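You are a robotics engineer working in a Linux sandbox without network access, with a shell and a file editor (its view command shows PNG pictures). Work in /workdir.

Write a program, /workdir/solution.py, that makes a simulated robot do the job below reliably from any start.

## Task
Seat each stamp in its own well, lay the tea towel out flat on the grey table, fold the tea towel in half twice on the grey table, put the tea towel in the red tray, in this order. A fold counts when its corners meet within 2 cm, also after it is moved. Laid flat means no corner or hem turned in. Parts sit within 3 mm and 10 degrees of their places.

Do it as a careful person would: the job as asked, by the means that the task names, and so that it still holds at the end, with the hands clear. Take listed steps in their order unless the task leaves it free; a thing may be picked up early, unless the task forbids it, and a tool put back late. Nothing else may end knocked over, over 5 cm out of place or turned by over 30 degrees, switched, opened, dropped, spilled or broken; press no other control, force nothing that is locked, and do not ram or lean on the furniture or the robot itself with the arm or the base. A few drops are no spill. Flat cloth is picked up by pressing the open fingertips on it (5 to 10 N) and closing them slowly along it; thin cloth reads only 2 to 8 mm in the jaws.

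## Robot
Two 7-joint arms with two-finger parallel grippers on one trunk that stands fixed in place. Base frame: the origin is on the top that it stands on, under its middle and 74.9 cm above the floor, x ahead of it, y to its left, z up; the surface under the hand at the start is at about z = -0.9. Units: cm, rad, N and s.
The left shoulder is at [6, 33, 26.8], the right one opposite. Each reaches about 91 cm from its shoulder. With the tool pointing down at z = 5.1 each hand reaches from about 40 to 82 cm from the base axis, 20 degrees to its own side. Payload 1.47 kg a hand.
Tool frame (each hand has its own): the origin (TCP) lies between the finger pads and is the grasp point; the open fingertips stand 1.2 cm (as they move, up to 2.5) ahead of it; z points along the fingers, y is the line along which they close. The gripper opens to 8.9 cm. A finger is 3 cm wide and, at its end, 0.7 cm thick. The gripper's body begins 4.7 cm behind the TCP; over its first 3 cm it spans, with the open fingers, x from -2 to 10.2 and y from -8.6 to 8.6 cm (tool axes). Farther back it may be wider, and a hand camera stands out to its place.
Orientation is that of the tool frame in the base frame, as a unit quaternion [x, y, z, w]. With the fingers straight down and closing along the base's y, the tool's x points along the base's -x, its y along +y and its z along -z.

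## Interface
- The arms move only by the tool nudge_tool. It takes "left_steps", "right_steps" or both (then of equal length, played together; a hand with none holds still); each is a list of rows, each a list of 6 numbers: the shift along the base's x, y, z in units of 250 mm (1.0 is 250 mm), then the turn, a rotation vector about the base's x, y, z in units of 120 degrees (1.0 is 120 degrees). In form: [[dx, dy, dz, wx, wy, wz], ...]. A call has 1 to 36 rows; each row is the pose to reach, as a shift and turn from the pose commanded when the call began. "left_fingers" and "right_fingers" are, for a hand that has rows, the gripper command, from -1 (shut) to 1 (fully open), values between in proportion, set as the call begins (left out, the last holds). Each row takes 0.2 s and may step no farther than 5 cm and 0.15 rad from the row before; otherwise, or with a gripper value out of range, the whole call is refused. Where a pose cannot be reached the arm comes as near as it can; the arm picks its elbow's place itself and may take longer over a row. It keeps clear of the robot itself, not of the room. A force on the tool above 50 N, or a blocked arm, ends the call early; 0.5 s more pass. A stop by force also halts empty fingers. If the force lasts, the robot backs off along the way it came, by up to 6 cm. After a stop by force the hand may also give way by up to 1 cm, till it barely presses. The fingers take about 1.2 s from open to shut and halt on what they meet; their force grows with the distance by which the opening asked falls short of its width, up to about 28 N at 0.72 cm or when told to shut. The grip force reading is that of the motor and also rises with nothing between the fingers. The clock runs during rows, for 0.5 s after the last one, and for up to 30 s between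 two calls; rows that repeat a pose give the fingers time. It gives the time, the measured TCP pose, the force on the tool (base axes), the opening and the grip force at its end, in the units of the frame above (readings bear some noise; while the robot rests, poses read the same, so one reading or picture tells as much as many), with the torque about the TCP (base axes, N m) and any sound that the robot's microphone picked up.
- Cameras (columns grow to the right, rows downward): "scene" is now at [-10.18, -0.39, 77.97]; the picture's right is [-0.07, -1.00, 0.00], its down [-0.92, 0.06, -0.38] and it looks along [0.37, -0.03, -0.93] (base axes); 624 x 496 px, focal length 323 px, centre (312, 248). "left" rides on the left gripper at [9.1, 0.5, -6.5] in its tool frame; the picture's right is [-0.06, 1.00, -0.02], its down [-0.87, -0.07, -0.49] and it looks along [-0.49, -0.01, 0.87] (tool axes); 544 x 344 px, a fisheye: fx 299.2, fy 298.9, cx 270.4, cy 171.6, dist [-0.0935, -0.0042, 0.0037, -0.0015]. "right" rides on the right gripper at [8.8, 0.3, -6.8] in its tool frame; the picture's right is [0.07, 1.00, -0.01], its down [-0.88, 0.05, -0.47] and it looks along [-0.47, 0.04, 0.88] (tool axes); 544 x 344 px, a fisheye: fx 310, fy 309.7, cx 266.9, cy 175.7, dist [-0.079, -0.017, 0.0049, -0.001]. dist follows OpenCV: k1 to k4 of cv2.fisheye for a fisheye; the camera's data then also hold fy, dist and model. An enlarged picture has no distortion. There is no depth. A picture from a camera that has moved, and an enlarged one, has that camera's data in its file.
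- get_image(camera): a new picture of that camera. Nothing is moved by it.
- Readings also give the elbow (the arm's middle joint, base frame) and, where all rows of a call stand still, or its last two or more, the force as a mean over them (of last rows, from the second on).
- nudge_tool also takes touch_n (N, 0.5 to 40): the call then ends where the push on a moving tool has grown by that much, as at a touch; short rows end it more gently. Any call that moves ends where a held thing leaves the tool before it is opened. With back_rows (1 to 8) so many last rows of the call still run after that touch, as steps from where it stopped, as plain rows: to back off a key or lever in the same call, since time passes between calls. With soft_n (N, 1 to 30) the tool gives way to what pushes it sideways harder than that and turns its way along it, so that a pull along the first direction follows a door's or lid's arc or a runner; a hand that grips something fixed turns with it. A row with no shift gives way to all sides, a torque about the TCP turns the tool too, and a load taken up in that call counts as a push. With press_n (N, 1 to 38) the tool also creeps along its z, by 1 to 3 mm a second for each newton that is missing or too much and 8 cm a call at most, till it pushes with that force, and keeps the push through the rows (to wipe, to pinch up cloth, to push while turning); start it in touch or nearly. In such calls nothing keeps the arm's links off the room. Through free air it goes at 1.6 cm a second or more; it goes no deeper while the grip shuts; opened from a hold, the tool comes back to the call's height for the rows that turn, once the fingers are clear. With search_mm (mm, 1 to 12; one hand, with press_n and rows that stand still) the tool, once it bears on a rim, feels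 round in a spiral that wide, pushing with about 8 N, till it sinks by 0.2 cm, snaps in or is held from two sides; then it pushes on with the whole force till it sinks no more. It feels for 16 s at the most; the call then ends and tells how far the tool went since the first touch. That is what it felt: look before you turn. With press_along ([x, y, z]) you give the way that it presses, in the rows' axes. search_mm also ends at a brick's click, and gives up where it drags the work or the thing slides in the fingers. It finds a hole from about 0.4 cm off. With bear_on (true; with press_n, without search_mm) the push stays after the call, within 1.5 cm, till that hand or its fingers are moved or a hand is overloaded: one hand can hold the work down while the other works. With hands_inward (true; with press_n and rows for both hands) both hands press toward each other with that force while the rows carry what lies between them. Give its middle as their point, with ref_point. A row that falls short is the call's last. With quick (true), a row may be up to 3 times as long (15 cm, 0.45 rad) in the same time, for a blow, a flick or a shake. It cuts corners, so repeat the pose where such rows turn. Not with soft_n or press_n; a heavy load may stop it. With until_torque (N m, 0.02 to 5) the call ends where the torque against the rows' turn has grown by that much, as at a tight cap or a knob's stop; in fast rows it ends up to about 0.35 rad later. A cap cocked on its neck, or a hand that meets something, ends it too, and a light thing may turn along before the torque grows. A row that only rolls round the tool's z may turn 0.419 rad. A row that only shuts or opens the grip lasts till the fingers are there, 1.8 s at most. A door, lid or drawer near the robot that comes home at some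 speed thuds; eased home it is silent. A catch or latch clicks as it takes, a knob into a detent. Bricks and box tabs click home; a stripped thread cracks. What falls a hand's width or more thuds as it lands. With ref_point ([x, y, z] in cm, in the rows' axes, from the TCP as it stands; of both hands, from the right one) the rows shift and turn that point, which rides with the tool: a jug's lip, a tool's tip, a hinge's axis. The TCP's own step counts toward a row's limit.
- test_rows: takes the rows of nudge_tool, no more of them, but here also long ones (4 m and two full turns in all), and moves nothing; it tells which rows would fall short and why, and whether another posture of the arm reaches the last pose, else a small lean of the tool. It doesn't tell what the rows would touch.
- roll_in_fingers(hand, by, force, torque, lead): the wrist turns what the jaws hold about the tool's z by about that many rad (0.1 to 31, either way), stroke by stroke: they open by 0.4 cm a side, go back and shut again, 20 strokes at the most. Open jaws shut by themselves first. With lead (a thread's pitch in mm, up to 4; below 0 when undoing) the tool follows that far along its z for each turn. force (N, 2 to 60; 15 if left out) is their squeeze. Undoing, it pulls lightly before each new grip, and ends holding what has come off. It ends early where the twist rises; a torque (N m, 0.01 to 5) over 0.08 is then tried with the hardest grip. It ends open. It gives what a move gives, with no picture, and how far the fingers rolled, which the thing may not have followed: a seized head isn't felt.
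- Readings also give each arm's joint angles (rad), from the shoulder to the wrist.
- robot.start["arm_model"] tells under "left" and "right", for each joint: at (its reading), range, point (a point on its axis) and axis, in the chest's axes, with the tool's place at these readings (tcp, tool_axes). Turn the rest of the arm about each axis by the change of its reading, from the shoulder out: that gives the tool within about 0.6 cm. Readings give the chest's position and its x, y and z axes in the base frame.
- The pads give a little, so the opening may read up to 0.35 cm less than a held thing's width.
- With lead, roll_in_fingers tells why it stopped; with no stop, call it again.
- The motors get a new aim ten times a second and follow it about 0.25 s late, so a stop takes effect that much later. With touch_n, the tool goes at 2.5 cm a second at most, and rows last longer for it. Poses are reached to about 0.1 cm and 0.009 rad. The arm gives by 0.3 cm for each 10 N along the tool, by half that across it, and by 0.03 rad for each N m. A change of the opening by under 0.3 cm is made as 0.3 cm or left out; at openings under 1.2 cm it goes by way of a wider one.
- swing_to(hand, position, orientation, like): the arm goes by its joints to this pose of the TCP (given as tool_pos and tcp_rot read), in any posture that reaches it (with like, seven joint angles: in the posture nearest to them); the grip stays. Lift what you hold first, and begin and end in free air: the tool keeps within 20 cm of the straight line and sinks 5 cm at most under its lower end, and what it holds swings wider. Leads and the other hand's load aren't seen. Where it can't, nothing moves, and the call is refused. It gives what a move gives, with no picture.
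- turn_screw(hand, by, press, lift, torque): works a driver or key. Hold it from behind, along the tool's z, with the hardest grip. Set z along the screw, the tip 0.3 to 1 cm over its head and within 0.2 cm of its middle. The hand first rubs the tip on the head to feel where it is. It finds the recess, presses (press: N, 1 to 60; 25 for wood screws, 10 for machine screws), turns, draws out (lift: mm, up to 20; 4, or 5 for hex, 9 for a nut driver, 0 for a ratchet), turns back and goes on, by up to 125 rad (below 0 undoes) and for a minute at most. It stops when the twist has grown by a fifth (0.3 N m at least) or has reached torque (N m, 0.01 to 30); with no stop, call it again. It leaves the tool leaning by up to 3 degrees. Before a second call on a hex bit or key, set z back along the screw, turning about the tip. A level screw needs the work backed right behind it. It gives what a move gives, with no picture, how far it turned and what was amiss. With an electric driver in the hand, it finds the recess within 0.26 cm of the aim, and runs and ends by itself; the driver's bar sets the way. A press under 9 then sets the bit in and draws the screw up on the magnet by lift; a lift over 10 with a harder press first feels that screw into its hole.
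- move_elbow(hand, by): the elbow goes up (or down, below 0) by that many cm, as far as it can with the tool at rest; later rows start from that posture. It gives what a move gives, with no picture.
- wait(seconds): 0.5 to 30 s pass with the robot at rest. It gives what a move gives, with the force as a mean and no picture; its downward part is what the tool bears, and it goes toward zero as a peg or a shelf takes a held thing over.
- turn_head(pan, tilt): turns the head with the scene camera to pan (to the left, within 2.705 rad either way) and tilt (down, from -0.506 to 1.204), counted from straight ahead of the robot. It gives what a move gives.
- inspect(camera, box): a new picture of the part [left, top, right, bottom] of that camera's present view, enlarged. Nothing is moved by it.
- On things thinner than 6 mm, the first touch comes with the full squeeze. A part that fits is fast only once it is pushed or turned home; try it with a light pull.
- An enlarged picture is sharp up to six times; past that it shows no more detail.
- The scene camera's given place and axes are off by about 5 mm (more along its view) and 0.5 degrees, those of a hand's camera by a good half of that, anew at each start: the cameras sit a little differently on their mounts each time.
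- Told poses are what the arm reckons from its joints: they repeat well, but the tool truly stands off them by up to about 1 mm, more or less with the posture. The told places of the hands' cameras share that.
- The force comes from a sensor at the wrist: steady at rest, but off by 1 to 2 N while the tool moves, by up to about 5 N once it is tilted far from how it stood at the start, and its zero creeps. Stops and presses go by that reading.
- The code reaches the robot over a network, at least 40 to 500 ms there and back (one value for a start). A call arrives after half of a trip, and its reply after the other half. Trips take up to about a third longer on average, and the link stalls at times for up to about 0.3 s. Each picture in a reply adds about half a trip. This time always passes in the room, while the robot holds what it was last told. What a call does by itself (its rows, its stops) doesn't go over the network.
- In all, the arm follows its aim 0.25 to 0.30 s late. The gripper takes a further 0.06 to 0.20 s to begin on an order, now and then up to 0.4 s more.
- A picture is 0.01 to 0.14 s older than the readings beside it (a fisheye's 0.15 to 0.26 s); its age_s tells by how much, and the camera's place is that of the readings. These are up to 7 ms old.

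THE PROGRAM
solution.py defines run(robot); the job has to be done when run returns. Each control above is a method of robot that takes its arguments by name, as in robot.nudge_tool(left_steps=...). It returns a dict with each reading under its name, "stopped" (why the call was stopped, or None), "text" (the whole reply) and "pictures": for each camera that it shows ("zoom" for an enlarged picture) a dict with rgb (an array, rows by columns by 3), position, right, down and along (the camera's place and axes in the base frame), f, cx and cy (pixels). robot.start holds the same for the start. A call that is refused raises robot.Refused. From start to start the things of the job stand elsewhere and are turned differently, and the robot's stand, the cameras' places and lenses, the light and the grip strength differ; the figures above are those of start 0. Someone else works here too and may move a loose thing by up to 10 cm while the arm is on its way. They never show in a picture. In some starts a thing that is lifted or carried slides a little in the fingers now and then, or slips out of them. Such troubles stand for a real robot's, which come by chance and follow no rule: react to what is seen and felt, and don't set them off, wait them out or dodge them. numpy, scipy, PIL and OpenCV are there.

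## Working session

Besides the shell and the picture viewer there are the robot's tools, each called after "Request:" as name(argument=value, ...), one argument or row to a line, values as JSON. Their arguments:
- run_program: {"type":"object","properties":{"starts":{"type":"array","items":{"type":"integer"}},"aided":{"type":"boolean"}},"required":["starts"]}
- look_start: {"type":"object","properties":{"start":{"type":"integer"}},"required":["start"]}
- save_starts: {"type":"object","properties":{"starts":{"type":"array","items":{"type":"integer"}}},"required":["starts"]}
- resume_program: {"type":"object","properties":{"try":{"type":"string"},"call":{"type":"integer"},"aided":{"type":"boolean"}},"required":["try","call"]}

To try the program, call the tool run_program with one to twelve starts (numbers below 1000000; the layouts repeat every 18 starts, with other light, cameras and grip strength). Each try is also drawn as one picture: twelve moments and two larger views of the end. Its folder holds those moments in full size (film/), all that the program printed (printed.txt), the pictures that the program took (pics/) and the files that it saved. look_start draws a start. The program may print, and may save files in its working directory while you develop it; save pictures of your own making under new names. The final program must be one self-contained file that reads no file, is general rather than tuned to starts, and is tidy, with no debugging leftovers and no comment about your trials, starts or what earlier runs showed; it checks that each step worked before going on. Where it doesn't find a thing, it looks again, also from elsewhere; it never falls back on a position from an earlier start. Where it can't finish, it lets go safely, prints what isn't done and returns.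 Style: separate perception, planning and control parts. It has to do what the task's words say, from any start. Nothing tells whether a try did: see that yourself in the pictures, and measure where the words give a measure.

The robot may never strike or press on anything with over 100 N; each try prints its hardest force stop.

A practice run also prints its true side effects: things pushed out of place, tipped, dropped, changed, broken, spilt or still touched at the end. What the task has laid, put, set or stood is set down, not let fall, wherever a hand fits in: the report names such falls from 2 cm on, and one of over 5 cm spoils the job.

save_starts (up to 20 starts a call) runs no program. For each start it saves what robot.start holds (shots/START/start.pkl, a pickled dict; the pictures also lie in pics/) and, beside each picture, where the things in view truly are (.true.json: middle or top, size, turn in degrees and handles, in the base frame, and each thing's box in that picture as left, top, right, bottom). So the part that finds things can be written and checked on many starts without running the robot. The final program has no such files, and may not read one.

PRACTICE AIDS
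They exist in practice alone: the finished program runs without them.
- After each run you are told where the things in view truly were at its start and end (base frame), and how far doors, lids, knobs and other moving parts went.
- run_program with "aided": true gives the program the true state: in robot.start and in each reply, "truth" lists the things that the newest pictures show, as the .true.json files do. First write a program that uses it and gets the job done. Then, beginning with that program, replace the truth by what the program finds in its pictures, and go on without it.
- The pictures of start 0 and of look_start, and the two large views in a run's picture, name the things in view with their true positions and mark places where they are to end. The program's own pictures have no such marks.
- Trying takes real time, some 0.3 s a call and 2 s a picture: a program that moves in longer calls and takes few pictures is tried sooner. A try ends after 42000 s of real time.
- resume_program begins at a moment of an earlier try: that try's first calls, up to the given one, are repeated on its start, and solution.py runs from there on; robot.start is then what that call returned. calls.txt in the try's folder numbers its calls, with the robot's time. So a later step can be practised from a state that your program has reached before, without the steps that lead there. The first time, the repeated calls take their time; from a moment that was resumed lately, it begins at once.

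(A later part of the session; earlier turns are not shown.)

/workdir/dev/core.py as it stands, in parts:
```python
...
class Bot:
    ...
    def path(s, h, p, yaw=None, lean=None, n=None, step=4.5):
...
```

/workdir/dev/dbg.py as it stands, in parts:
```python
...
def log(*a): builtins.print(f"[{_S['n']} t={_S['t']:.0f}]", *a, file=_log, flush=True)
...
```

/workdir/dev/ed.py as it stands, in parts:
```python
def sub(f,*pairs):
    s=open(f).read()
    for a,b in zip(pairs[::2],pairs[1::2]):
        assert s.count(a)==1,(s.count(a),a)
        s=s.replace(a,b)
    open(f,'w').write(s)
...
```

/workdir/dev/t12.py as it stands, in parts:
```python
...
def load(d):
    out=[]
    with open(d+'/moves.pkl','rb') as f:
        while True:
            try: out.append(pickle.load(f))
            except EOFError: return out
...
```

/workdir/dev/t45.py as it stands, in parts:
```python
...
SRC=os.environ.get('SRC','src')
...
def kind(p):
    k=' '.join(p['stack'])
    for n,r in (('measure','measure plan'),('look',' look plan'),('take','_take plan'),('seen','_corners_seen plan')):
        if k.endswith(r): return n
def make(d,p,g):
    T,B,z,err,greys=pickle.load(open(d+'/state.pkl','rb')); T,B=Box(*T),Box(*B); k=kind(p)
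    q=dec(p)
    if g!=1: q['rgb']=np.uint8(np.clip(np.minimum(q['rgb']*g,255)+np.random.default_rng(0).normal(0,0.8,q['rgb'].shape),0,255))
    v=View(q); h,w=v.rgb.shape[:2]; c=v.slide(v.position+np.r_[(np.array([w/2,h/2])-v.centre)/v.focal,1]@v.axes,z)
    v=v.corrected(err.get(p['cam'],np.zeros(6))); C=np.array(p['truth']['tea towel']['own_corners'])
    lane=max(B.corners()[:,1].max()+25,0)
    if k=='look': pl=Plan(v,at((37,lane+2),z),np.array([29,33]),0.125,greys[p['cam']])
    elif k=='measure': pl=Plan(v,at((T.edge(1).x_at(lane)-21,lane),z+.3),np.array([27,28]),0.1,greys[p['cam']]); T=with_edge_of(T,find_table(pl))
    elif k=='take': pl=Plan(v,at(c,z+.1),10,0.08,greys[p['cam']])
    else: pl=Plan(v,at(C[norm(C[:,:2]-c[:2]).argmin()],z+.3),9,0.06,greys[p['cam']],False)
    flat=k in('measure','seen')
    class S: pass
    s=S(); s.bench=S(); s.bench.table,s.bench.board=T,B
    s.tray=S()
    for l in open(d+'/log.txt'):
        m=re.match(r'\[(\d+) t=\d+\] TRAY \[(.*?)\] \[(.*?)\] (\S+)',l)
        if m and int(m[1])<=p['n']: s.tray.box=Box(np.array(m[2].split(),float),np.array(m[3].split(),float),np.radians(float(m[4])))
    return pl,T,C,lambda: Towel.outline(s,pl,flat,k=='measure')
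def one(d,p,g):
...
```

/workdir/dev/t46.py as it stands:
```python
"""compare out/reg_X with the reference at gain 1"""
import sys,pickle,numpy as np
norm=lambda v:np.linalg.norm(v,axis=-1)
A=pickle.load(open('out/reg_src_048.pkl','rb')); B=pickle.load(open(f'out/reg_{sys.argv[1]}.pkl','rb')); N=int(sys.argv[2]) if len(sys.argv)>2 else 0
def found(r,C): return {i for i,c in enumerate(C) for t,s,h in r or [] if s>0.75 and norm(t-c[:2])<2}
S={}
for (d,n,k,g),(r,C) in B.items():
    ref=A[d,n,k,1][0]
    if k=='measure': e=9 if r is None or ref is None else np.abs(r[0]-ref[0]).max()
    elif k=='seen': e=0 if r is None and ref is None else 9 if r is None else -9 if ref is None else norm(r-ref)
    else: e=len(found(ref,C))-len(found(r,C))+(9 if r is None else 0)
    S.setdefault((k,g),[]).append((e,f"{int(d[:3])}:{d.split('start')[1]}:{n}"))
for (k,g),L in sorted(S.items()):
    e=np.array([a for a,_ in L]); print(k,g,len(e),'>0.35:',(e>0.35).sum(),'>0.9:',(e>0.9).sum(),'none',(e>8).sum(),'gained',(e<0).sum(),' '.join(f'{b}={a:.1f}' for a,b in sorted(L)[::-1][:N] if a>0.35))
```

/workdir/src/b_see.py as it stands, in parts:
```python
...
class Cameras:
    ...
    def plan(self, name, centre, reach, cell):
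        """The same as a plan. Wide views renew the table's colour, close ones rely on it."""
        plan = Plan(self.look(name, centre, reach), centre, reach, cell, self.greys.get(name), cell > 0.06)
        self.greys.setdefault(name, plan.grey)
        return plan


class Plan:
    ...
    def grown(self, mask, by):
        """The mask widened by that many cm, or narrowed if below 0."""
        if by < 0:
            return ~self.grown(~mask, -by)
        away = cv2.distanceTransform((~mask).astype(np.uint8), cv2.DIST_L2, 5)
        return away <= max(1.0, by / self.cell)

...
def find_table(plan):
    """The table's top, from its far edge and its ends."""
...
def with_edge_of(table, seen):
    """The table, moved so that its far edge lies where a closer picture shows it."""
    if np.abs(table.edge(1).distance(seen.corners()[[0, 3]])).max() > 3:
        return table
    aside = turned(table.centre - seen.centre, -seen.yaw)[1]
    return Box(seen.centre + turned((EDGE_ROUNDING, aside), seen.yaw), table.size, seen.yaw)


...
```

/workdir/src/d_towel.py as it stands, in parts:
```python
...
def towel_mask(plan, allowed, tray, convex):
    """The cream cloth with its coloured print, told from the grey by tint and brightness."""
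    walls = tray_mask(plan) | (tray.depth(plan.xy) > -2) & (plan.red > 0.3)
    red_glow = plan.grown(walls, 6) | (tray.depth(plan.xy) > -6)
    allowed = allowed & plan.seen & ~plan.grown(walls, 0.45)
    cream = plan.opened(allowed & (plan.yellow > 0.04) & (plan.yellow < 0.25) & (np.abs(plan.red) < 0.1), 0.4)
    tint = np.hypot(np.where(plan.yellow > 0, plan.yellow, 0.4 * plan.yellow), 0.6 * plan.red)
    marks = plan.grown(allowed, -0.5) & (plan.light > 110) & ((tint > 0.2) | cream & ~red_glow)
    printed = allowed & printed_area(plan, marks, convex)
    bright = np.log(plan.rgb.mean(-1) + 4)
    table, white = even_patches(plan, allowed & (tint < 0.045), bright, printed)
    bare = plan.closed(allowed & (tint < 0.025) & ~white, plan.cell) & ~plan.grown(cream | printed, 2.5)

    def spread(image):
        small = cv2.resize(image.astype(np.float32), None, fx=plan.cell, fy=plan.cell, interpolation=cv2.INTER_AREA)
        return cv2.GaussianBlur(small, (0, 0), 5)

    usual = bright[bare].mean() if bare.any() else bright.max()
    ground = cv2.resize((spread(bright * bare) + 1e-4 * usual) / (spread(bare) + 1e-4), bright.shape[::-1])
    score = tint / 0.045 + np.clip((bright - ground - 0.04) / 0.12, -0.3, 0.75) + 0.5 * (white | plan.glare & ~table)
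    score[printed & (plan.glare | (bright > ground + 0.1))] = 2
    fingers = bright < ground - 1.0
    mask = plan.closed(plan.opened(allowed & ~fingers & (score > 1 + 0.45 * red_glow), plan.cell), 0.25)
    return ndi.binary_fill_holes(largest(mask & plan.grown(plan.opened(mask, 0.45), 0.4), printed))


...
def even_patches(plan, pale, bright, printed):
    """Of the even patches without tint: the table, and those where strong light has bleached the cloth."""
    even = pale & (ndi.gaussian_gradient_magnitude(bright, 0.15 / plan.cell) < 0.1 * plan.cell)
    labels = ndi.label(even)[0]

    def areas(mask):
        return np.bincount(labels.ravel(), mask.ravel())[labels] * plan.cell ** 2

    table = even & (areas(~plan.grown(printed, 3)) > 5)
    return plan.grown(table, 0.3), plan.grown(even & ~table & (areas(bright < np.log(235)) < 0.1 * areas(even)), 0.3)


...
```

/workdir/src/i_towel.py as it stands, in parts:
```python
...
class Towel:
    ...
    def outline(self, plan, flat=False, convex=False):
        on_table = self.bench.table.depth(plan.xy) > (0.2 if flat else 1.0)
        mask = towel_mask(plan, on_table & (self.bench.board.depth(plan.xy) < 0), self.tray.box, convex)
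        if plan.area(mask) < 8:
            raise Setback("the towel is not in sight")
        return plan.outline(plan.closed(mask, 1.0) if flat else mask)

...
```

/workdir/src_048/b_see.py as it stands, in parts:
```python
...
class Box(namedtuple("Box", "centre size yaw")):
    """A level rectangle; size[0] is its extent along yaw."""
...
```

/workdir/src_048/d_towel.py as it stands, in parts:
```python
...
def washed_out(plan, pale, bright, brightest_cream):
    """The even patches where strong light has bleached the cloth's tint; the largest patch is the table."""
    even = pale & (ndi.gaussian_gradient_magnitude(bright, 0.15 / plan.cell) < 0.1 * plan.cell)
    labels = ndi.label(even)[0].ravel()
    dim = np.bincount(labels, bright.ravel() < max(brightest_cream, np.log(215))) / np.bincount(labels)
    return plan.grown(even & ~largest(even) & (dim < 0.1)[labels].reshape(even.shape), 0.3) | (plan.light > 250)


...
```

View /workdir/out/m.png

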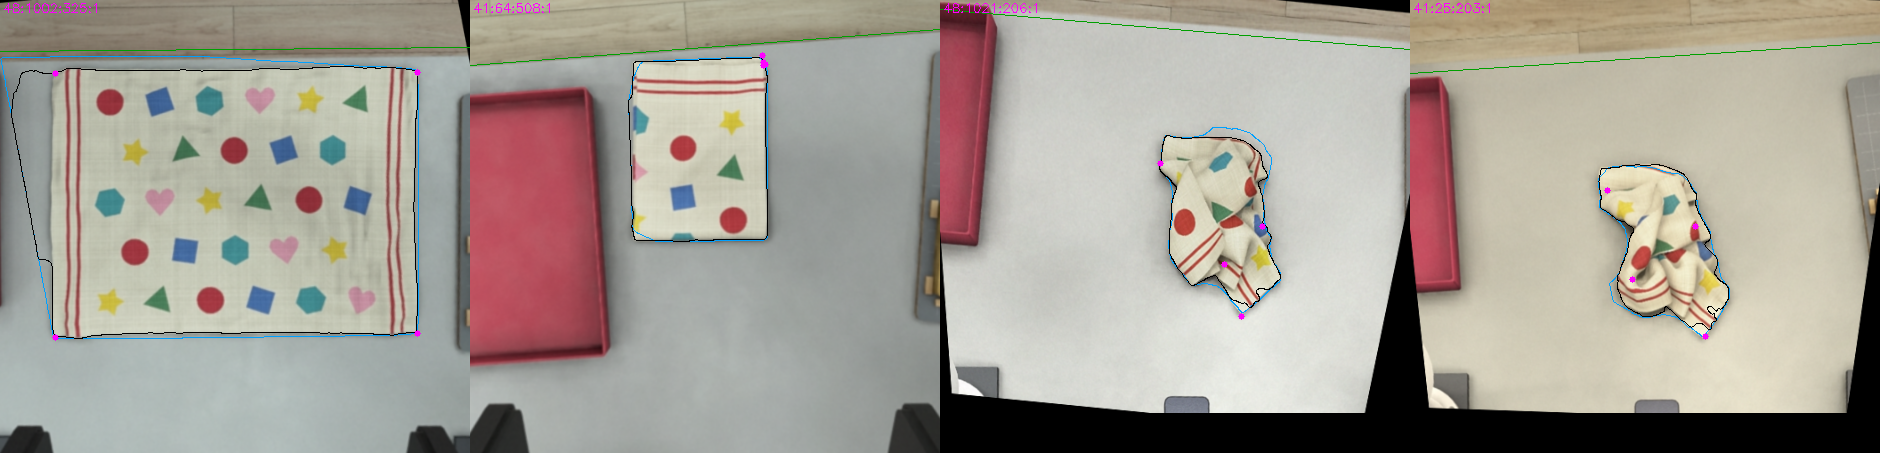

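```bash
cd /workdir && cat > /tmp/p.py <<'E'
import sys; sys.path.insert(0,'dev')
from ed import *
sub('src/d_towel.py','    score[printed & (plan.glare | (bright > ground + 0.1))] = 2\n','    score[printed & plan.glare] = 2\n',
'np.log(235)','np.log(215)',
'''    marks = plan.grown(allowed, -0.5) & (plan.light > 110) & ((tint > 0.2) | cream & ~red_glow)
''','''    marks = (plan.light > 110) & (plan.grown(allowed, -0.5) & (tint > 0.2) | plan.grown(allowed, -1.5) & cream & ~red_glow)
''')
sub('dev/t45.py',"def make(d,p,g):\n    T,B,z,err,greys=pickle.load(open(d+'/state.pkl','rb')); T,B=Box(*T),Box(*B); k=kind(p)","LAST={}\ndef make(d,p,g):\n    T,B,z,err,greys=pickle.load(open(d+'/state.pkl','rb')); T,B=LAST.get((d,g),Box(*T)),Box(*B); k=kind(p)",
"T=with_edge_of(T,find_table(pl))","T=LAST[d,g]=with_edge_of(T,find_table(pl))","Towel.outline(s,pl,flat,k=='measure')","Towel.outline(s,pl,flat,*([k=='measure'] if SRC!='src_048' else []))")
E
python3 /tmp/p.py && SRC=src_048 python3 dev/t45.py '(1,)' && python3 dev/t45.py '(1,1.2,1.4)' 2>&1 | tail -3; python3 dev/t46.py src 8 | cut -c1-200
```

```text
878
1500
look 1 131 >0.35: 0 >0.9: 0 none 0 gained 4 
look 1.2 33 >0.35: 0 >0.9: 0 none 0 gained 0 
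look 1.4 33 >0.35: 0 >0.9: 0 none 0 gained 0 
measure 1 348 >0.35: 4 >0.9: 3 none 3 gained 0 48:1056:290=17.3 48:1056:388=12.9 48:1021:366=9.7 48:1056:375=0.6
measure 1.2 135 >0.35: 4 >0.9: 0 none 0 gained 0 41:47:444=0.5 41:67:496=0.5 41:69:512=0.5 41:69:384=0.4
measure 1.4 135 >0.35: 65 >0.9: 24 none 0 gained 0 41:41:482=3.1 41:41:492=3.1 41:41:449=3.0 41:71:465=3.0 41:65:533=3.0 41:47:453=2.9 41:67:496=2.8 41:65:492=2.8
seen 1 272 >0.35: 1 >0.9: 0 none 0 gained 0 41:47:324=0.4
seen 1.2 110 >0.35: 3 >0.9: 0 none 0 gained 0 41:25:422=0.6 41:29:425=0.4 41:47:324=0.4
seen 1.4 110 >0.35: 11 >0.9: 0 none 0 gained 0 41:65:463=0.8 41:25:422=0.6 41:69:483=0.6 41:47:326=0.5 41:65:372=0.5 41:65:389=0.5 41:69:408=0.5 41:71:346=0.5
take 1 127 >0.35: 4 >0.9: 4 none 4 gained 0 48:1035:289=9.0 48:1035:265=9.0 48:1035:241=9.0 48:1035:217=9.0
take 1.2 33 >0.35: 0 >0.9: 0 none 0 gained 0 
take 1.4 33 >0.35: 1 >0.9: 1 none 0 gained 0 41:69:249=1.0
```

```bash
cd /workdir; wc -l src/*.py; cat src/i_towel.py
```

```text
   329 src/a_base.py
   264 src/b_see.py
   276 src/c_stamps.py
   217 src/d_towel.py
    85 src/f_plan.py
   130 src/g_plan.py
   280 src/h_job.py
   530 src/i_towel.py
    55 src/z_run.py
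  2166 total
# ======================================================================================
# The job: the tray and the towel
# ======================================================================================

PINCH_OPENING = 4.5
FINGER_WIDTH = 3.0
EDGE_GAP = 1.4        # between the table's edge and a hem that is to be scooped up


class Tray:
    """Slides the tray out of the towel's way and home again, with the left hand."""

    HAND = "left"

    def __init__(self, bench):
        self.bench, self.arms = bench, bench.arms
        self.home = None
        self.box = None       # its outline, as last seen
        self.plan = None      # of its inside
        self.load = None      # the outline of what lay in it then

    def find(self):
        """Its outline, as the hand's camera sees it."""
        self.bench.park()
        rough = find_tray(self.bench.cameras.plan("scene", self.bench.over((42, 30), 0), np.array([27, 34]), 0.2))
        for target in ([rough.centre] if rough else []) + [(42, 36), (42, 20)]:
            target = self.bench.over(target, 0)
            self.arms.move({self.HAND: viewpoint(self.HAND, target, 46, 0.36)}, opening=FULL_OPENING)
            plan = self.bench.cameras.plan(self.HAND, target, np.array([24, 30]), 0.15)
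            box = find_tray(plan)
            if box:
                box = self.box = box.lengthwise(0.0)
                self.plan = Plan(plan.view, self.bench.over(box.centre, 1.5), 20, 0.1, plan.grey, False)
                self.load = load_of(box, self.plan)
                return box
        raise Setback("the tray was not found")

    def make_room(self, up_to):
        """Slide it to the left along the table's far edge, so that its right wall stands at that y."""
        table, box = self.bench.table, self.find()
        self.home = self.home or box
        y = min(up_to, table.point(0.5, 1)[1] - 4 - box.size[1]) + box.size[1] / 2
        return self._slide(box, np.array([table.edge(1).x_at(y) - 2 - box.size[0] / 2, y]), table.yaw)

    def present(self):
        """Slide it to where both hands reach into it."""
        return self._slide(self.find(), np.array([41.0, 24.0]), self.bench.table.yaw)

    def put_back(self):
        if self.home:
            self._slide(self.find(), self.home.centre, self.home.yaw)

    def _slide(self, box, centre, yaw):
        """Take the tray by the middle of its right wall and slide it. Gives where it then stands."""
        arms, hand, over, grip = self.arms, self.HAND, self.bench.over, (0, -0.98)
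        for _ in range(4):
            way = [box._replace(centre=box.centre + share * (centre - box.centre), yaw=box.yaw + share * (yaw - box.yaw))
                   for share in (0.25, 0.5, 0.75, 1.0)]
            if norm(way[-1].corners() - box.corners()).max() < 2:
                return box
            with suppress(Setback):
                arms.move({hand: [Pose(over(box.point(*grip), z), box.yaw) for z in (12, 6.2)]}, opening=2.8)
                if not arms.shift([hand], -2.1 * UP, step=0.5, touch_n=5):
                    arms.stay([hand], 0)
                    arms.move({hand: [Pose(over(stop.point(*grip), 4.1), stop.yaw) for stop in way]}, step=2)
            arms.stay([hand], 2.5)
            arms.shift([hand], 10 * UP)
            box = self.find()
        raise Setback("the tray does not slide")


class Towel:
    """Ways to see and to handle the towel, in a lane between the board and the tray."""

    def __init__(self, bench, tray):
        self.bench, self.arms, self.cameras, self.over, self.tray = bench, bench.arms, bench.cameras, bench.over, tray
        self.lane = max(bench.board.corners()[:, 1].max() + TOWEL_LENGTH / 2 + 3.5, 0.0)
        self.edge = bench.table.edge(1).x_at(self.lane)
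        self.released = np.array([self.edge, self.lane])      # where the fingers last let go of it
        self.plan = None      # in which it was last measured

    def spot(self, back, left=0.0):
        """The point so far back from the table's far edge, and to the left of the lane's middle."""
        table = self.bench.table
        return (table.edge(1).x_at(self.lane), self.lane) + turned((-back, left + 20 * table.yaw), table.yaw)

    def clear_lane(self):
        return self.tray.make_room(self.lane + TOWEL_LENGTH / 2 + 6.5)

    def outline(self, plan, flat=False, convex=False):
        on_table = self.bench.table.depth(plan.xy) > (0.2 if flat else 1.0)
        mask = towel_mask(plan, on_table & (self.bench.board.depth(plan.xy) < 0), self.tray.box, convex)
        if plan.area(mask) < 8:
            raise Setback("the towel is not in sight")
        return plan.outline(plan.closed(mask, 1.0) if flat else mask)

    def look(self, camera="scene"):
        plan = self.cameras.plan(camera, self.over((37, self.lane + 2), 0), np.array([29, 33]), 0.125)
        outline = self.outline(plan)
        return outline, find_corners(plan, outline)

    def measure(self):
        """See the flat or folded towel and the table's edge from above, best with the camera that was calibrated."""
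        hand = "right"
        self.bench.park()
        above = viewpoint(hand, self.over(self.spot(21), 0), 52, 0.36, 0.0, (0.36, 0))
        self.arms.move({hand: above}, opening=FULL_OPENING)
        self.plan = self.cameras.plan(hand, self.over(self.spot(21), 0.3), np.array([27, 28]), 0.1)
        self.bench.table = with_edge_of(self.bench.table, find_table(self.plan))
        return fit_sheet(self.outline(self.plan, flat=True, convex=True))

    def pair(self, middle, height, span, across=np.pi / 2, yaws=(0.0, 0.0), lean=(0.0, 0.0)):
        """Poses for both hands; across is the heading from the right to the left one, and yaws count from it."""
        return {hand: Pose(self.over(middle + SIDE[hand] * span / 2 * direction(across), height), across + yaw, lean)
                for hand, yaw in zip(HANDS, yaws)}

    def through(self, *pairs, **options):
        return self.arms.move({hand: [pair[hand] for pair in pairs] for hand in HANDS}, **options)

    def holds(self, hand):
        return hand in self.arms.gripping and self.arms.opening(hand) > 0.04

    def check(self, hands=HANDS):
        if not all(self.holds(hand) for hand in hands):
            raise Setback("the towel is not in the fingers")

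    def carry(self, *pairs, step=3.0):
        self.through(*pairs, step=step)
        self.check()

    def press_on(self, hands, force):
        for _ in range(6):
            self.arms.stay(hands, rows=4, press_n=force)
            if all(self.arms.force(hand)[2] > 0.4 * force for hand in hands):
                return
        raise Setback("the fingers do not reach the towel")

    def pinch(self, hands):
        """Press the open fingertips on the cloth, close them along it and lift. Tells whether it is held."""
        self.arms.stay(hands, rows=3, press_n=10)
        self.arms.stay(hands, 1.25, press_n=10)
        self.arms.stay(hands, 0.5)
        return self.shut_and_lift(hands)

    def shut_and_lift(self, hands):
        arms = self.arms
        with suppress(Setback):
            arms.shift(hands, 0.3 * UP, opening=0)
            arms.stay(hands, 0, rows=2)
            arms.shift(hands, 1.5 * UP, step=1)
        return all(self.holds(hand) for hand in hands)

    def unpinch(self, hands):
        """Open the fingers while they press, which draws the pinched ridge flat again."""
        self.released = np.mean([self.arms.position(hand)[:2] for hand in hands], 0)
        self.arms.stay(hands, rows=2, press_n=5)
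        self.arms.stay(hands, 3.0, press_n=5)
        self.arms.stay(hands, 6.0, rows=2, press_n=5)

    def sweep(self, hands, outward):
        """One finger pins the cloth while the other, as they open, strokes it in that direction."""
        self.press_on(hands, 4)
        for opening in (2.85, 4.45, 6.05):
            self.arms.shift(hands, 0.8 * outward, step=0.4, opening=opening, press_n=4)
        self.arms.shift(hands, 7 * UP, step=2)

    def set_down(self, hand):
        """Lay what the hand holds down in the lane."""
        place = np.clip(self.arms.position(hand)[:2], (22, self.lane - 17), (self.edge - 13, self.lane + 18))
        with suppress(Setback):
            self.arms.go(hand, self.over(place, 4.0), step=3)
            self.unpinch([hand])
        self.arms.stay([hand], 6.0)
        self.arms.shift([hand], 10 * UP, step=3)

    def let_go(self):
        """Put down whatever is held and park the hands."""
        for hand in sorted(HANDS, key=self.holds):
            with suppress(Setback):
                if self.holds(hand):
                    self.set_down(hand)
                else:
                    self.arms.stay([hand], max(3.0, self.arms.opening(hand)))
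                    self.arms.shift([hand], max(0.0, 14 - self.arms.position(hand)[2]) * UP)
                self.bench.park([hand])


class Spreading(Towel):
    """Lays the towel out flat: by the two corners of a long hem it is drawn over the table's edge."""

    def run(self, earlier_tries):
        self.clear_lane()
        self.bench.park()
        self._take_long_hem(earlier_tries)
        self._lay_down()
        return self._smooth()

    def _abreast(self, x, height, span, yaws=(0.0, 0.0), lean=0.0, aside=0.0):
        """The hands on either side of the lane, in line with the table's edge."""
        return self.pair(self.spot(self.edge - x, aside), height, span, np.pi / 2 + self.bench.table.yaw,
                         np.subtract(yaws, np.pi / 2), (lean, 0.0))

    def _take_long_hem(self, earlier_tries):
        """Get hold of one corner, and fan the towel out so that its neighbour on a long hem comes free."""
        first = first_corner(*self.look(), self.released)
        hand, other, side = first.hand, OTHER[first.hand], SIDE[first.hand]
        if side * (first.tip[1] - self.lane) < -14:
            self.bench.park([other], 48)
        self._take(hand, first)
        tail = self._hang_out(hand) if earlier_tries or not first.true else self._turn_heap(hand)
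        outline, corners = self.look()
        if not first.true and any(corner.true for corner in corners):
            raise Setback("a corner has only now come free")
        end = far_end(outline, corners, tail, hand, self.arms.position(hand)[:2])
        twist = np.pi if end.outward[0] > -0.3 else 0.0
        self._take(other, end, twist)
        self._fan_out(hand, np.array([-0.63, np.pi / 2 - twist])[::side] * side)
        second = partner(self.look()[1], hand, self.arms.position(hand)[:2])
        if second is None:
            raise Setback("no long hem was found")
        self._take(other, second)

    def _take(self, hand, corner, twist=0.0):
        """Look at the corner from close by and pinch it."""
        def pose(height):
            place, yaw = corner_grip(corner)
            return Pose(self.over(place, height), yaw + twist)

        for _ in range(3):
            self.arms.move({hand: pose(13)}, opening=PINCH_OPENING)
            plan = self.cameras.plan(hand, self.over(corner.tip, 0.1), 10, 0.08)
            corner = seen_again(corner, plan, self.outline(plan))
            if corner is None:
                raise Setback("the corner has moved")
            self.arms.move({hand: pose(3.1)}, step=3)
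            if self.pinch([hand]):
                return
        raise Setback("the towel cannot be pinched")

    def _turn_heap(self, hand):
        """Drag the held corner round to the hand's own side. Gives the direction in which the far end lies."""
        side = SIDE[hand]
        self.arms.move({hand: [Pose(self.over((21, self.lane + 10 * side), 7), 0.4 * side),
                               Pose(self.over((31, self.lane + 23 * side), 9), -0.1 * side)]}, step=3)
        self.check([hand])
        return 1.0, -0.5 * side

    def _hang_out(self, hand):
        """Let the towel hang and trail it along the lane. Gives the direction in which the far end lies."""
        side = SIDE[hand]
        self.arms.move({hand: [Pose(self.over(self.arms.position(hand), 12)), Pose(self.over((30, self.lane), 38)),
                               Pose(self.over((18, self.lane - 4 * side), 55), -1.7 * side)]}, step=4)
        self.arms.stay([hand], rows=3)
        self.check([hand])
        self.arms.go(hand, self.over((58, self.lane + 14 * side), 22), -1.7 * side, step=3)
        self.check([hand])
        return -1.0, -0.4 * side

    def _fan_out(self, hand, yaws):
        """Stretch the towel between the hands and drag it broadside on; then only that hand holds on."""
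        def hold(x, height, lean=0.0):
            return self._abreast(x, height, span, yaws, lean, 2 + 3 * SIDE[hand])

        span, other = self._stretch(36, 32, yaws, 47, -0.2) - 1.5, OTHER[hand]
        self.carry(hold(22, 36, -0.4), step=2)
        self.arms.stay(HANDS, rows=3)
        self.carry(hold(34, 23, -0.3), hold(self.edge - 5, 9), step=2.5)
        self.arms.go(other, self.over(self.arms.position(other), 4.5))
        self.arms.stay([other], 6.0)
        self.arms.shift([other], 10 * UP, step=3)
        self.bench.park([other])

    def _stretch(self, x, height, yaws, most, lean=0.0):
        """Raise both hands, swing them round to the sides of the lane and draw the towel taut. Gives their span."""
        self.arms.move({hand: Pose(self.over(self.arms.position(hand), 16)) for hand in HANDS}, step=3.5)
        span = max(self.arms.span(), 24)
        self.carry(self._abreast(x, height, span, yaws, lean), step=3.5)
        self.through(self._abreast(x, height, max(most, span), yaws, lean), step=0.3, touch_n=2.5)
        self.check()
        return self.arms.span()

    def _lay_down(self):
        def hold(x, height, lean=0.0):
            return self._abreast(x, height, span, lean=lean)

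        span = self._stretch(48, 37, (0.0, 0.0), TOWEL_LENGTH + 1) - 0.7
        if not TOWEL_LENGTH - 12 < span < TOWEL_LENGTH - 0.5:
            raise Setback("this is not a long hem")
        end = self.edge - TOWEL_WIDTH - 2
        self.carry(hold(self.edge + 3, 36, 0.3), hold(self.edge + 3, 19, 0.3), step=2)
        self.carry(hold(self.edge - 12, 10), hold(end - 1.5, 6), hold(end + 0.5, 3.2), step=2.2)
        self.unpinch(HANDS)
        self.arms.shift(HANDS, np.array([-1.5, 0, 0]), step=0.5, press_n=4)
        self.arms.shift(HANDS, 6 * UP, step=3)

    def _smooth(self):
        """Stroke the wrinkles out, pull the towel square, and see that nothing is turned in."""
        sheet = self.measure()
        for attempt in range(6):
            if sheet.lacking.max() > 11 or sheet.gaps.max() > 4:
                raise Setback("the towel did not open")
            strokes = (hem_strokes(sheet) if attempt < 3 else []) or squaring_strokes(sheet)
            if not strokes:
                break
            for left, right, by in strokes:
                self._pull(sheet.inside(left), sheet.inside(right), by)
            sheet = self.measure()
        for _ in range(2):
            if sheet.gaps.max() > 0.85:
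                for corner in np.flatnonzero(sheet.gaps > 0.85):
                    self._iron(sheet, corner)
                sheet = self.measure()
        if not lies_flat(sheet):
            raise Setback("a corner or a hem is turned in")
        return sheet

    def _pull(self, left, right, by):
        """Press the fingertips on two points of the towel and slide them apart."""
        arms, points, aside = self.arms, dict(zip(HANDS, (left, right))), self._abreast(38, 14, 44)
        near, far = sorted(HANDS, key=lambda hand: points[hand][0])
        yaws = {near: 1.3 * SIDE[near] * (abs(left[1] - right[1]) < 20), far: 0.0}
        self.through(aside, opening=1.5)
        for hand in (near, far):
            arms.go(hand, self.over(points[hand], 7), yaws[hand])
        arms.move({hand: Pose(self.over(points[hand], 3.0), yaws[hand]) for hand in HANDS}, step=3)
        arms.stay(HANDS, rows=2, press_n=4)
        arms.move({hand: arms.shifted(hand, at(SIDE[hand] * by * unit(left - right), 0)) for hand in HANDS},
                  step=0.4, press_n=4)
        for hand in (far, near):
            arms.move({hand: [arms.shifted(hand, 5 * UP), aside[hand]]})

    def _iron(self, sheet, corner):
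        """Flatten a ridge or a tip that stands up at a corner."""
        hand, outward = HANDS[corner // 2], unit(sheet.corners[corner] - sheet.inside(corner))
        self.through(self._abreast(38, 14, 44), opening=1.25)
        self.arms.move({hand: [Pose(self.over(sheet.inside(corner, 1.9), z), wrap(heading(outward) + np.pi / 2, np.pi))
                               for z in (7, 3.0)]}, step=3.5)
        self.sweep([hand], at(outward, 0))


class Folding(Towel):
    """Folds the towel and carries it. All its layers are taken at once, by scooping them up at the table's edge."""

    def first_fold(self, flat):
        self._fold(FLAT, flat, -0.3, HANDS)
        return self._crease(HALVED, FLAT.scoop, print_row_shows)

    def second_fold(self, half):
        self._fold(HALVED, half, 0.05, ["left"])
        return self._crease(QUARTERED, HALVED.scoop, stripes_show)

    def put_in_tray(self, packet):
        """Turn the folded towel round, take it by its open end and lay it into the tray."""
        arms, scoop = self.arms, QUARTERED.scoop
        self.bench.park()
        self._slide(QUARTERED, packet.rolled(2))
        tray = self.tray.present()
        self._take_far_edge(QUARTERED, self.measure())
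        span = norm(self._tips("left") - self._tips("right"))
        arms.move({hand: scoop.way(hand, self._tips(hand), self.bench.table.yaw, PEELING) for hand in HANDS}, step=2)
        feet = {hand: self.over(tray.point(1, 0) + turned((-6.2, SIDE[hand] * span / 2), tray.yaw), TRAY_FLOOR) for hand in HANDS}
        for stops in (LAYING[:1], LAYING[1:]):
            arms.move({hand: scoop.way(hand, feet[hand], tray.yaw, stops) for hand in HANDS}, step=1.5)
            arms.stay(HANDS, rows=3)
            self.check()
        self._release(scoop, tray.yaw, OFF_THE_LOAD)
        self._pat(scoop, tray.yaw, {hand: feet[hand] + at(1.5 * direction(tray.yaw), QUARTERED.height) for hand in HANDS})
        self._check_load()

    def take_from_tray(self):
        """Bring a towel that landed badly in the tray back onto the table."""
        self.tray.find()
        if self.tray.load:
            self.arms.move({"left": [Pose(self.over(self.tray.load.centre, z), 0.0) for z in (14, 4.4)]}, 3, PINCH_OPENING)
            self.press_on(["left"], 6)
            if self.pinch(["left"]):
                self.arms.move({"left": [Pose(self.over(point, 42)) for point in (self.tray.load.centre, self.spot(22))]}, 3)
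            self.let_go()

    def _check_load(self):
        self.tray.find()
        load = self.tray.load
        if not (load and np.abs(load.size - QUARTERED.size - 0.7).max() < 2.8
                and stripes_show(self.tray.plan, Sheet(load.corners(), np.zeros(4), 0.0).rolled(2))):
            raise Setback("the towel does not lie folded in the tray")

    @staticmethod
    def _in_shape(stage, sheet):
        sheet = stage.facing(sheet)
        if sheet is None:
            raise Setback("the towel's corners do not meet")
        return sheet

    def _tips(self, hand):
        return self.arms.position(hand) + tip_ahead(self.arms.opening(hand)) * self.arms.axes(hand)[:, 2]

    def _goal(self, stage):
        """Where the middle of the towel's far edge has to lie."""
        return self.spot(EDGE_GAP, 0 if stage is FLAT else -self.lane)

    def _fold(self, stage, sheet, spare, guides):
        """Lay the far hem onto the near one, in line with the corners that the guiding hands see.

        The hem is carried taut, or its middle would droop backward, and is eased just before it lands.
        The fingertips stop short of the near hem by the length of cloth that they hold, and by spare for its bend.
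        """
        def swing(part, ease):
            ways = {hand: turned(self._inset(hand, near[hand]) - starts[hand], -yaw) for hand in HANDS}
            aside = np.mean([ways[hand][1] for hand in guides])
            feet = {hand: starts[hand] + turned((ways[hand][0] + held[hand] + spare, aside - SIDE[hand] * ease), yaw)
                    for hand in HANDS}
            self.arms.move({hand: scoop.folding_arc(hand, self.over(starts[hand], height), self.over(feet[hand], height), yaw)[part]
                            for hand in HANDS}, step=2)
            self.check()

        scoop, held, near = self._take_far_edge(stage, sheet)
        yaw, height, give = self.bench.table.yaw, 0.5 + 1.7 * stage.height, 0.006 * stage.size[1]
        self.arms.move({hand: self.arms.shifted(hand, at(turned((0, 5 * give * SIDE[hand]), yaw), 0)) for hand in HANDS},
                       step=0.1, touch_n=1.8)
        starts = {hand: self._tips(hand)[:2] for hand in HANDS}
        swing(slice(8), give)
        near.update({hand: (near[hand] + seen) / 2 for hand, seen in self._corners_seen(stage, near, -1).items()})
        swing(slice(8, 10), give)
        swing(slice(10, None), 1.6 * give)
        self._lay_lip(scoop, yaw, self._release(scoop, yaw, OFF_THE_FOLD))

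    def _crease(self, stage, scoop, hem_shows):
        """See that the new fold has come out well, and press both its ends flat."""
        sheet = self.measure()
        self._in_shape(stage, sheet)
        if not hem_shows(self.plan, sheet):
            raise Setback("the hem lies turned back")
        self.bench.park()
        self._pat(scoop, sheet.yaw, {hand: self.over(sheet.inside(corner, 1.3), stage.height) for hand, corner in zip(HANDS, (0, 3))})
        return self._in_shape(stage, self.measure())

    def _pat(self, scoop, yaw, points):
        self.arms.move({hand: scoop.way(hand, points[hand], yaw, ((0, 6, 0), (0, 0.3, 0))) for hand in HANDS}, 3, 1.25)
        self.press_on(HANDS, 6)
        self.arms.shift(HANDS, 6 * UP, step=3)

    def _take_far_edge(self, stage, sheet):
        """Bring the towel to the table's edge and scoop it up there.

        Gives the scoop and, for each hand, how much cloth it holds and where the near corner on its side lies.
        """
        for _ in range(5):
            sheet, edge, yaw = self._in_shape(stage, sheet), self.bench.table.edge(1), self.bench.table.yaw
            far = dict(zip(HANDS, sheet.corners[[0, 3]]))
            self.bench.park()
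            if max(abs(edge.distance(far[hand]) - EDGE_GAP) for hand in HANDS) > 0.6 or norm(sheet.point(1, 0) - self._goal(stage)) > 3:
                self._slide(stage, sheet)
            else:
                scoop = stage.scoop.within_reach({hand: self.over(edge.foot(self._inset(hand, far[hand])), 0) for hand in HANDS}, yaw)
                self._astride(scoop, far, 6)
                far = self._corners_seen(stage, far, 1)
                if len(far) == len(HANDS):
                    behind = {hand: np.clip(edge.distance(far[hand]) - EDGE_GAP, -1.0, 1.3) for hand in HANDS}
                    scoop = scoop._replace(lip=scoop.lip + max(behind.values()))
                    self._astride(scoop, far, 5)
                    self._astride(scoop, far, stage.height + 0.2)
                    drawn = sheet._replace(corners=sheet.corners - (EDGE_GAP + scoop.lip) * edge.normal)
                    if self._scoop(scoop):
                        return scoop, {hand: scoop.lip - behind[hand] for hand in HANDS}, dict(zip(HANDS, drawn.corners[1:3]))
                    self.arms.stay(HANDS, 6.5)
                    self.arms.shift(HANDS, 6 * UP, step=2)
                    self.bench.park()
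                    self._slide(stage, drawn)
            sheet = self.measure()
        raise Setback("the towel does not come to the table's edge")

    def _corners_seen(self, stage, expected, end):
        """Those of the far (1) or near (-1) corners that the hands' cameras find near where they are expected."""
        seen = {}
        for hand in HANDS:
            with suppress(Setback):
                plan = self.cameras.plan(hand, self.over(expected[hand], 0.7 * stage.height), 9, 0.06)
                seen[hand] = corner_near(self.outline(plan, flat=True), expected[hand],
                                         turned(np.diag((end, SIDE[hand])), self.bench.table.yaw))
        return {hand: corner for hand, corner in seen.items() if corner is not None}

    def _slide(self, stage, sheet):
        """Press the spread fingertips on the towel and move it as a whole, until its far edge lies along the table's."""
        def route(hand, shares, z):
            return [Pose(at(middle + share * shift + turned(points[hand] - middle, share * turn), z), sheet.yaw + share * turn)
                    for share in shares]

        arms, opening, middle = self.arms, 7.0, sheet.point(0, 0)
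        points = {hand: sheet.point(*place) for hand, place in stage.presses.items()}
        turn = wrap(self.bench.table.yaw - sheet.yaw - 0.8) + 0.8
        shift = self._goal(stage) - turned(sheet.point(1, 0) - middle, turn) - middle
        arms.move({hand: route(hand, [0], self.bench.z + 10) for hand in points}, opening=opening)
        arms.move({hand: route(hand, [0], self.bench.z + tip_ahead(opening) + 0.9) for hand in points}, step=3)
        self.press_on(points, 4)
        shares = np.linspace(0, 1, 2 + int(abs(turn) / 0.12))[1:]
        arms.move({hand: route(hand, shares, arms.position(hand)[2]) for hand in points}, step=1.5, press_n=4)
        arms.shift(points, 6 * UP, step=3)

    def _inset(self, hand, corner):
        return corner + turned((0, -SIDE[hand] * FINGER_WIDTH / 2), self.bench.table.yaw)

    def _astride(self, scoop, corners, height):
        table = self.bench.table
        hems = {hand: self.over(table.edge(1).foot(self._inset(hand, corners[hand]), EDGE_GAP), height) for hand in HANDS}
        self.arms.move({hand: scoop.astride(hand, hems[hand], table.yaw) for hand in HANDS}, 3, scoop.opening)

    def _scoop(self, scoop):
        """The near finger draws the hem over the table's edge, and the far one turns it up between the pads."""
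        arms, edge = self.arms, self.bench.table.edge(1)
        self.press_on(HANDS, 5)
        for width in (scoop.opening, 3.5, 2.2, 1.25):
            inside = 0.1 + width / 2 * np.sin(scoop.lean) ** 2
            arms.move({hand: arms.shifted(hand, at((inside - edge.distance(self._tips(hand))) * edge.normal, 0))
                       for hand in HANDS}, 0.4, width, press_n=5)
        return self.shut_and_lift(HANDS)

    def _release(self, scoop, yaw, stops):
        """Open wide and leave so that the rear fingers brush the upturned hem down. Gives where they held it."""
        feet = {hand: self._tips(hand) for hand in HANDS}
        self.arms.stay(HANDS, 2.5)
        self.arms.move({hand: scoop.way(hand, feet[hand], yaw, stops, 6.5) for hand in HANDS}, 1.0, 6.5)
        return feet

    def _lay_lip(self, scoop, yaw, feet):
        """Stroke the hem that the fingers held at those points flat."""
        lean = 0.08
        for up, step in ((4.5, 2), (-0.2, 1.5)):
            self.arms.move({hand: scoop.pose(hand, feet[hand] + at(turned((3.0, 0.3 * SIDE[hand]), yaw), up), yaw, lean)
                            for hand in HANDS}, step, 1.25)
        self.sweep(HANDS, at(-direction(yaw), lean))
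```

```bash
cd /workdir; cat src/z_run.py; cat dev/b.sh; cat dev/full.py; cat dev/e23.py
```

```text
# ======================================================================================
# The job as a whole
# ======================================================================================

STEPS = ("seat the stamps", "lay the towel out flat", "fold it once", "fold it again", "put it in the tray")
TROUBLES = (Setback, ValueError, IndexError, cv2.error)      # a picture that shows too little can make a fit fail


class Job:
    """Takes the steps in their order and keeps track of those that stand done."""

    def __init__(self, robot):
        self.bench = Bench(robot)
        self.stamps, self.tray = Stamps(self.bench), Tray(self.bench)
        self.done = []

    def work(self):
        self.bench.get_to_know()
        self.stamps.run()
        self.done = [STEPS[0]]
        spreading, folding = Spreading(self.bench, self.tray), Folding(self.bench, self.tray)
        for attempt in range(8):
            try:
                sheet = spreading.run(attempt)
                self.done.append(STEPS[1])
                for name, step in zip(STEPS[2:], (folding.first_fold, folding.second_fold, folding.put_in_tray)):
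                    sheet = step(sheet)
                    self.done.append(name)
                return
            except TROUBLES as trouble:
                print(f"Starting over with the towel: {trouble}.")
            del self.done[1:]
            folding.let_go()
            with suppress(*TROUBLES):
                folding.take_from_tray()
        raise Setback("the towel could not be folded and put away")

    def check_stamps(self):
        """See that the stamps still sit in their wells."""
        if self.done:
            self.done.remove(STEPS[0])
            self.stamps.run()
            self.done.append(STEPS[0])


def run(robot):
    job = Job(robot)
    for part in (job.work, job.tray.put_back, job.check_stamps, job.bench.park):
        try:
            part()
        except TROUBLES as trouble:
            print(f"Gave up: {trouble}.")
    undone = [step for step in STEPS if step not in job.done]
    print(f"Not done: {', '.join(undone)}." if undone else "All steps are done.")
cd /workdir; cat src/*.py dev/dbg.py "$@" > solution.py && python3 dev/names.py solution.py; date
# ---- logs for whole runs
def _sb(self, *a):
    Exception.__init__(self, *a); log("SETBACK", *a, [f.name for f in traceback.extract_stack()[-5:-1] if f.name != "g"])
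Setback.__init__ = _sb
def wrap_log(cls, name, after=None, before=None):
    f = getattr(cls, name)
    def g(self, *a, **k):
        _S["tag"] = name
        if before: before(self, *a)
        r = f(self, *a, **k)
        if after: after(self, r, *a)
        return r
    setattr(cls, name, g)
def aided(): return bool(_S["truth"])
def spread(s, tag):
    if not aided(): return log(tag)
    s.arms.call("get_image", camera="scene"); t = thing("tea towel"); C = np.array(t["own_corners"])
    log(tag, "d03 d12 d01 d32", [float(norm(C[i] - C[j]).round(1)) for i, j in ((0, 3), (1, 2), (0, 1), (3, 2))], "all", norm(C - C[:, None]).max().round(1), t["lies_open"], "C", C.tolist(), "yaw", round(s.bench.table.yaw, 3), "z", round(s.bench.z, 2))
def jaws(s, hands, tag, reach=8, ahead=2.0):
    _S["tag"] = tag
    if aided():
        for h in hands: s.cameras.look(h, s.arms.position(h) + ahead * s.arms.axes(h)[:, 2], reach)
def hands_log(s, hands): return [(h[0], (s.arms.position(h) + TIP * s.arms.axes(h)[:, 2]).round(2).tolist(), s.arms.opening(h), s.arms.squeeze(h)) for h in hands]
wrap_log(Bench, "get_to_know", lambda s, r: log("TABLE", round(s.z, 2), s.table))
wrap_log(Stamps, "_pick", lambda s, r, shape, *a: log("PICK", shape.name, s._held_face(r).centre, s.arms.opening("right")))
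wrap_log(Stamps, "_seat", lambda s, r, hold, well, *a: log("SEAT", r, s._held_face(hold).centre - well.centre))
def save_state(b):
    with open("state.pkl", "wb") as f: pickle.dump((tuple(b.table), tuple(b.board), b.z, b.cameras.errors, b.cameras.greys), f)
wrap_log(Stamps, "run", lambda s, r: log("STAMPS DONE"))
wrap_log(Stamps, "_measure_holder", lambda s, r: save_state(s.bench))
wrap_log(Towel, "look", lambda s, r, *a: log("LOOK", round(cv2.contourArea(r[0].astype(np.float32))), [(c.tip.round(1).tolist(), round(float(c.score), 2), c.hand[0]) for c in r[1] if c.score > 0.5]))
wrap_log(Towel, "measure", lambda s, r: log("SHEET", r.corners.astype(float).round(1).tolist(), "sides", r.sides, "skew", round(r.skew, 2), "gaps", r.gaps, "dent", round(r.dent, 2)))
wrap_log(Towel, "pinch", lambda s, r, hands: log("PINCH", r, hands_log(s, hands)))
wrap_log(Spreading, "_stretch", lambda s, r, *a: log("SPAN", round(r, 1)))
wrap_log(Spreading, "_iron", lambda s, r, sheet, c: log("BRUSH", c))
wrap_log(Spreading, "run", lambda s, r, *a: spread(s, "FLAT"))
wrap_log(Tray, "find", lambda s, r: log("TRAY", r.centre, r.size, round(np.degrees(r.yaw), 1), s.load and (s.load.centre - r.centre, s.load.size)))
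wrap_log(Tray, "put_back", lambda s, r: spread(s, "HOME"))
wrap_log(Folding, "_scoop", lambda s, r, *a: (log("SCOOP", hands_log(s, HANDS)), spread(s, "scooped"), _S.get("pics") and jaws(s, HANDS, "scooped")), lambda s, sc: log("LEAN", round(sc.lean, 2)))
def seen_log(s, r, stage, expected, end):
    yaw = s.bench.table.yaw
    if len(r) < 2: log("HOVER failed", end, list(r))
    C = np.array(thing("tea towel")["own_corners"])[:, :2] if aided() else np.zeros((0, 2))
    log("SEEN", end, [(turned(r[h] - expected[h], -yaw).round(1).tolist(), [turned(c - r[h], -yaw).round(1).tolist() for c in C if norm(c - r[h]) < 5]) for h in r])
wrap_log(Folding, "_corners_seen", seen_log)
wrap_log(Folding, "_release", lambda s, r, *a: (spread(s, "released"), jaws(s, HANDS, "released", 8, 7)), lambda s, *a: (log("FEET", hands_log(s, HANDS)), spread(s, "placed"), jaws(s, HANDS, "placed")))
if hasattr(Folding, "_lay_lip"): wrap_log(Folding, "_lay_lip", lambda s, r, *a: spread(s, "laid"))
wrap_log(Folding, "first_fold", lambda s, r, *a: spread(s, "FOLD1"))
wrap_log(Folding, "second_fold", lambda s, r, *a: spread(s, "FOLD2"))
wrap_log(Folding, "_check_load", None, lambda s: spread(s, "LOADED"))
_run0 = run
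def run(robot):
    try: _run0(robot); log("END")
    except Exception as e: log("END", repr(e), traceback.format_exc()[-700:])
# whole job, fewer rounds
_sr = Spreading.run
def _sr2(self, k):
    if k >= 4: raise RuntimeError("enough")
    return _sr(self, k)
Spreading.run = _sr2
```

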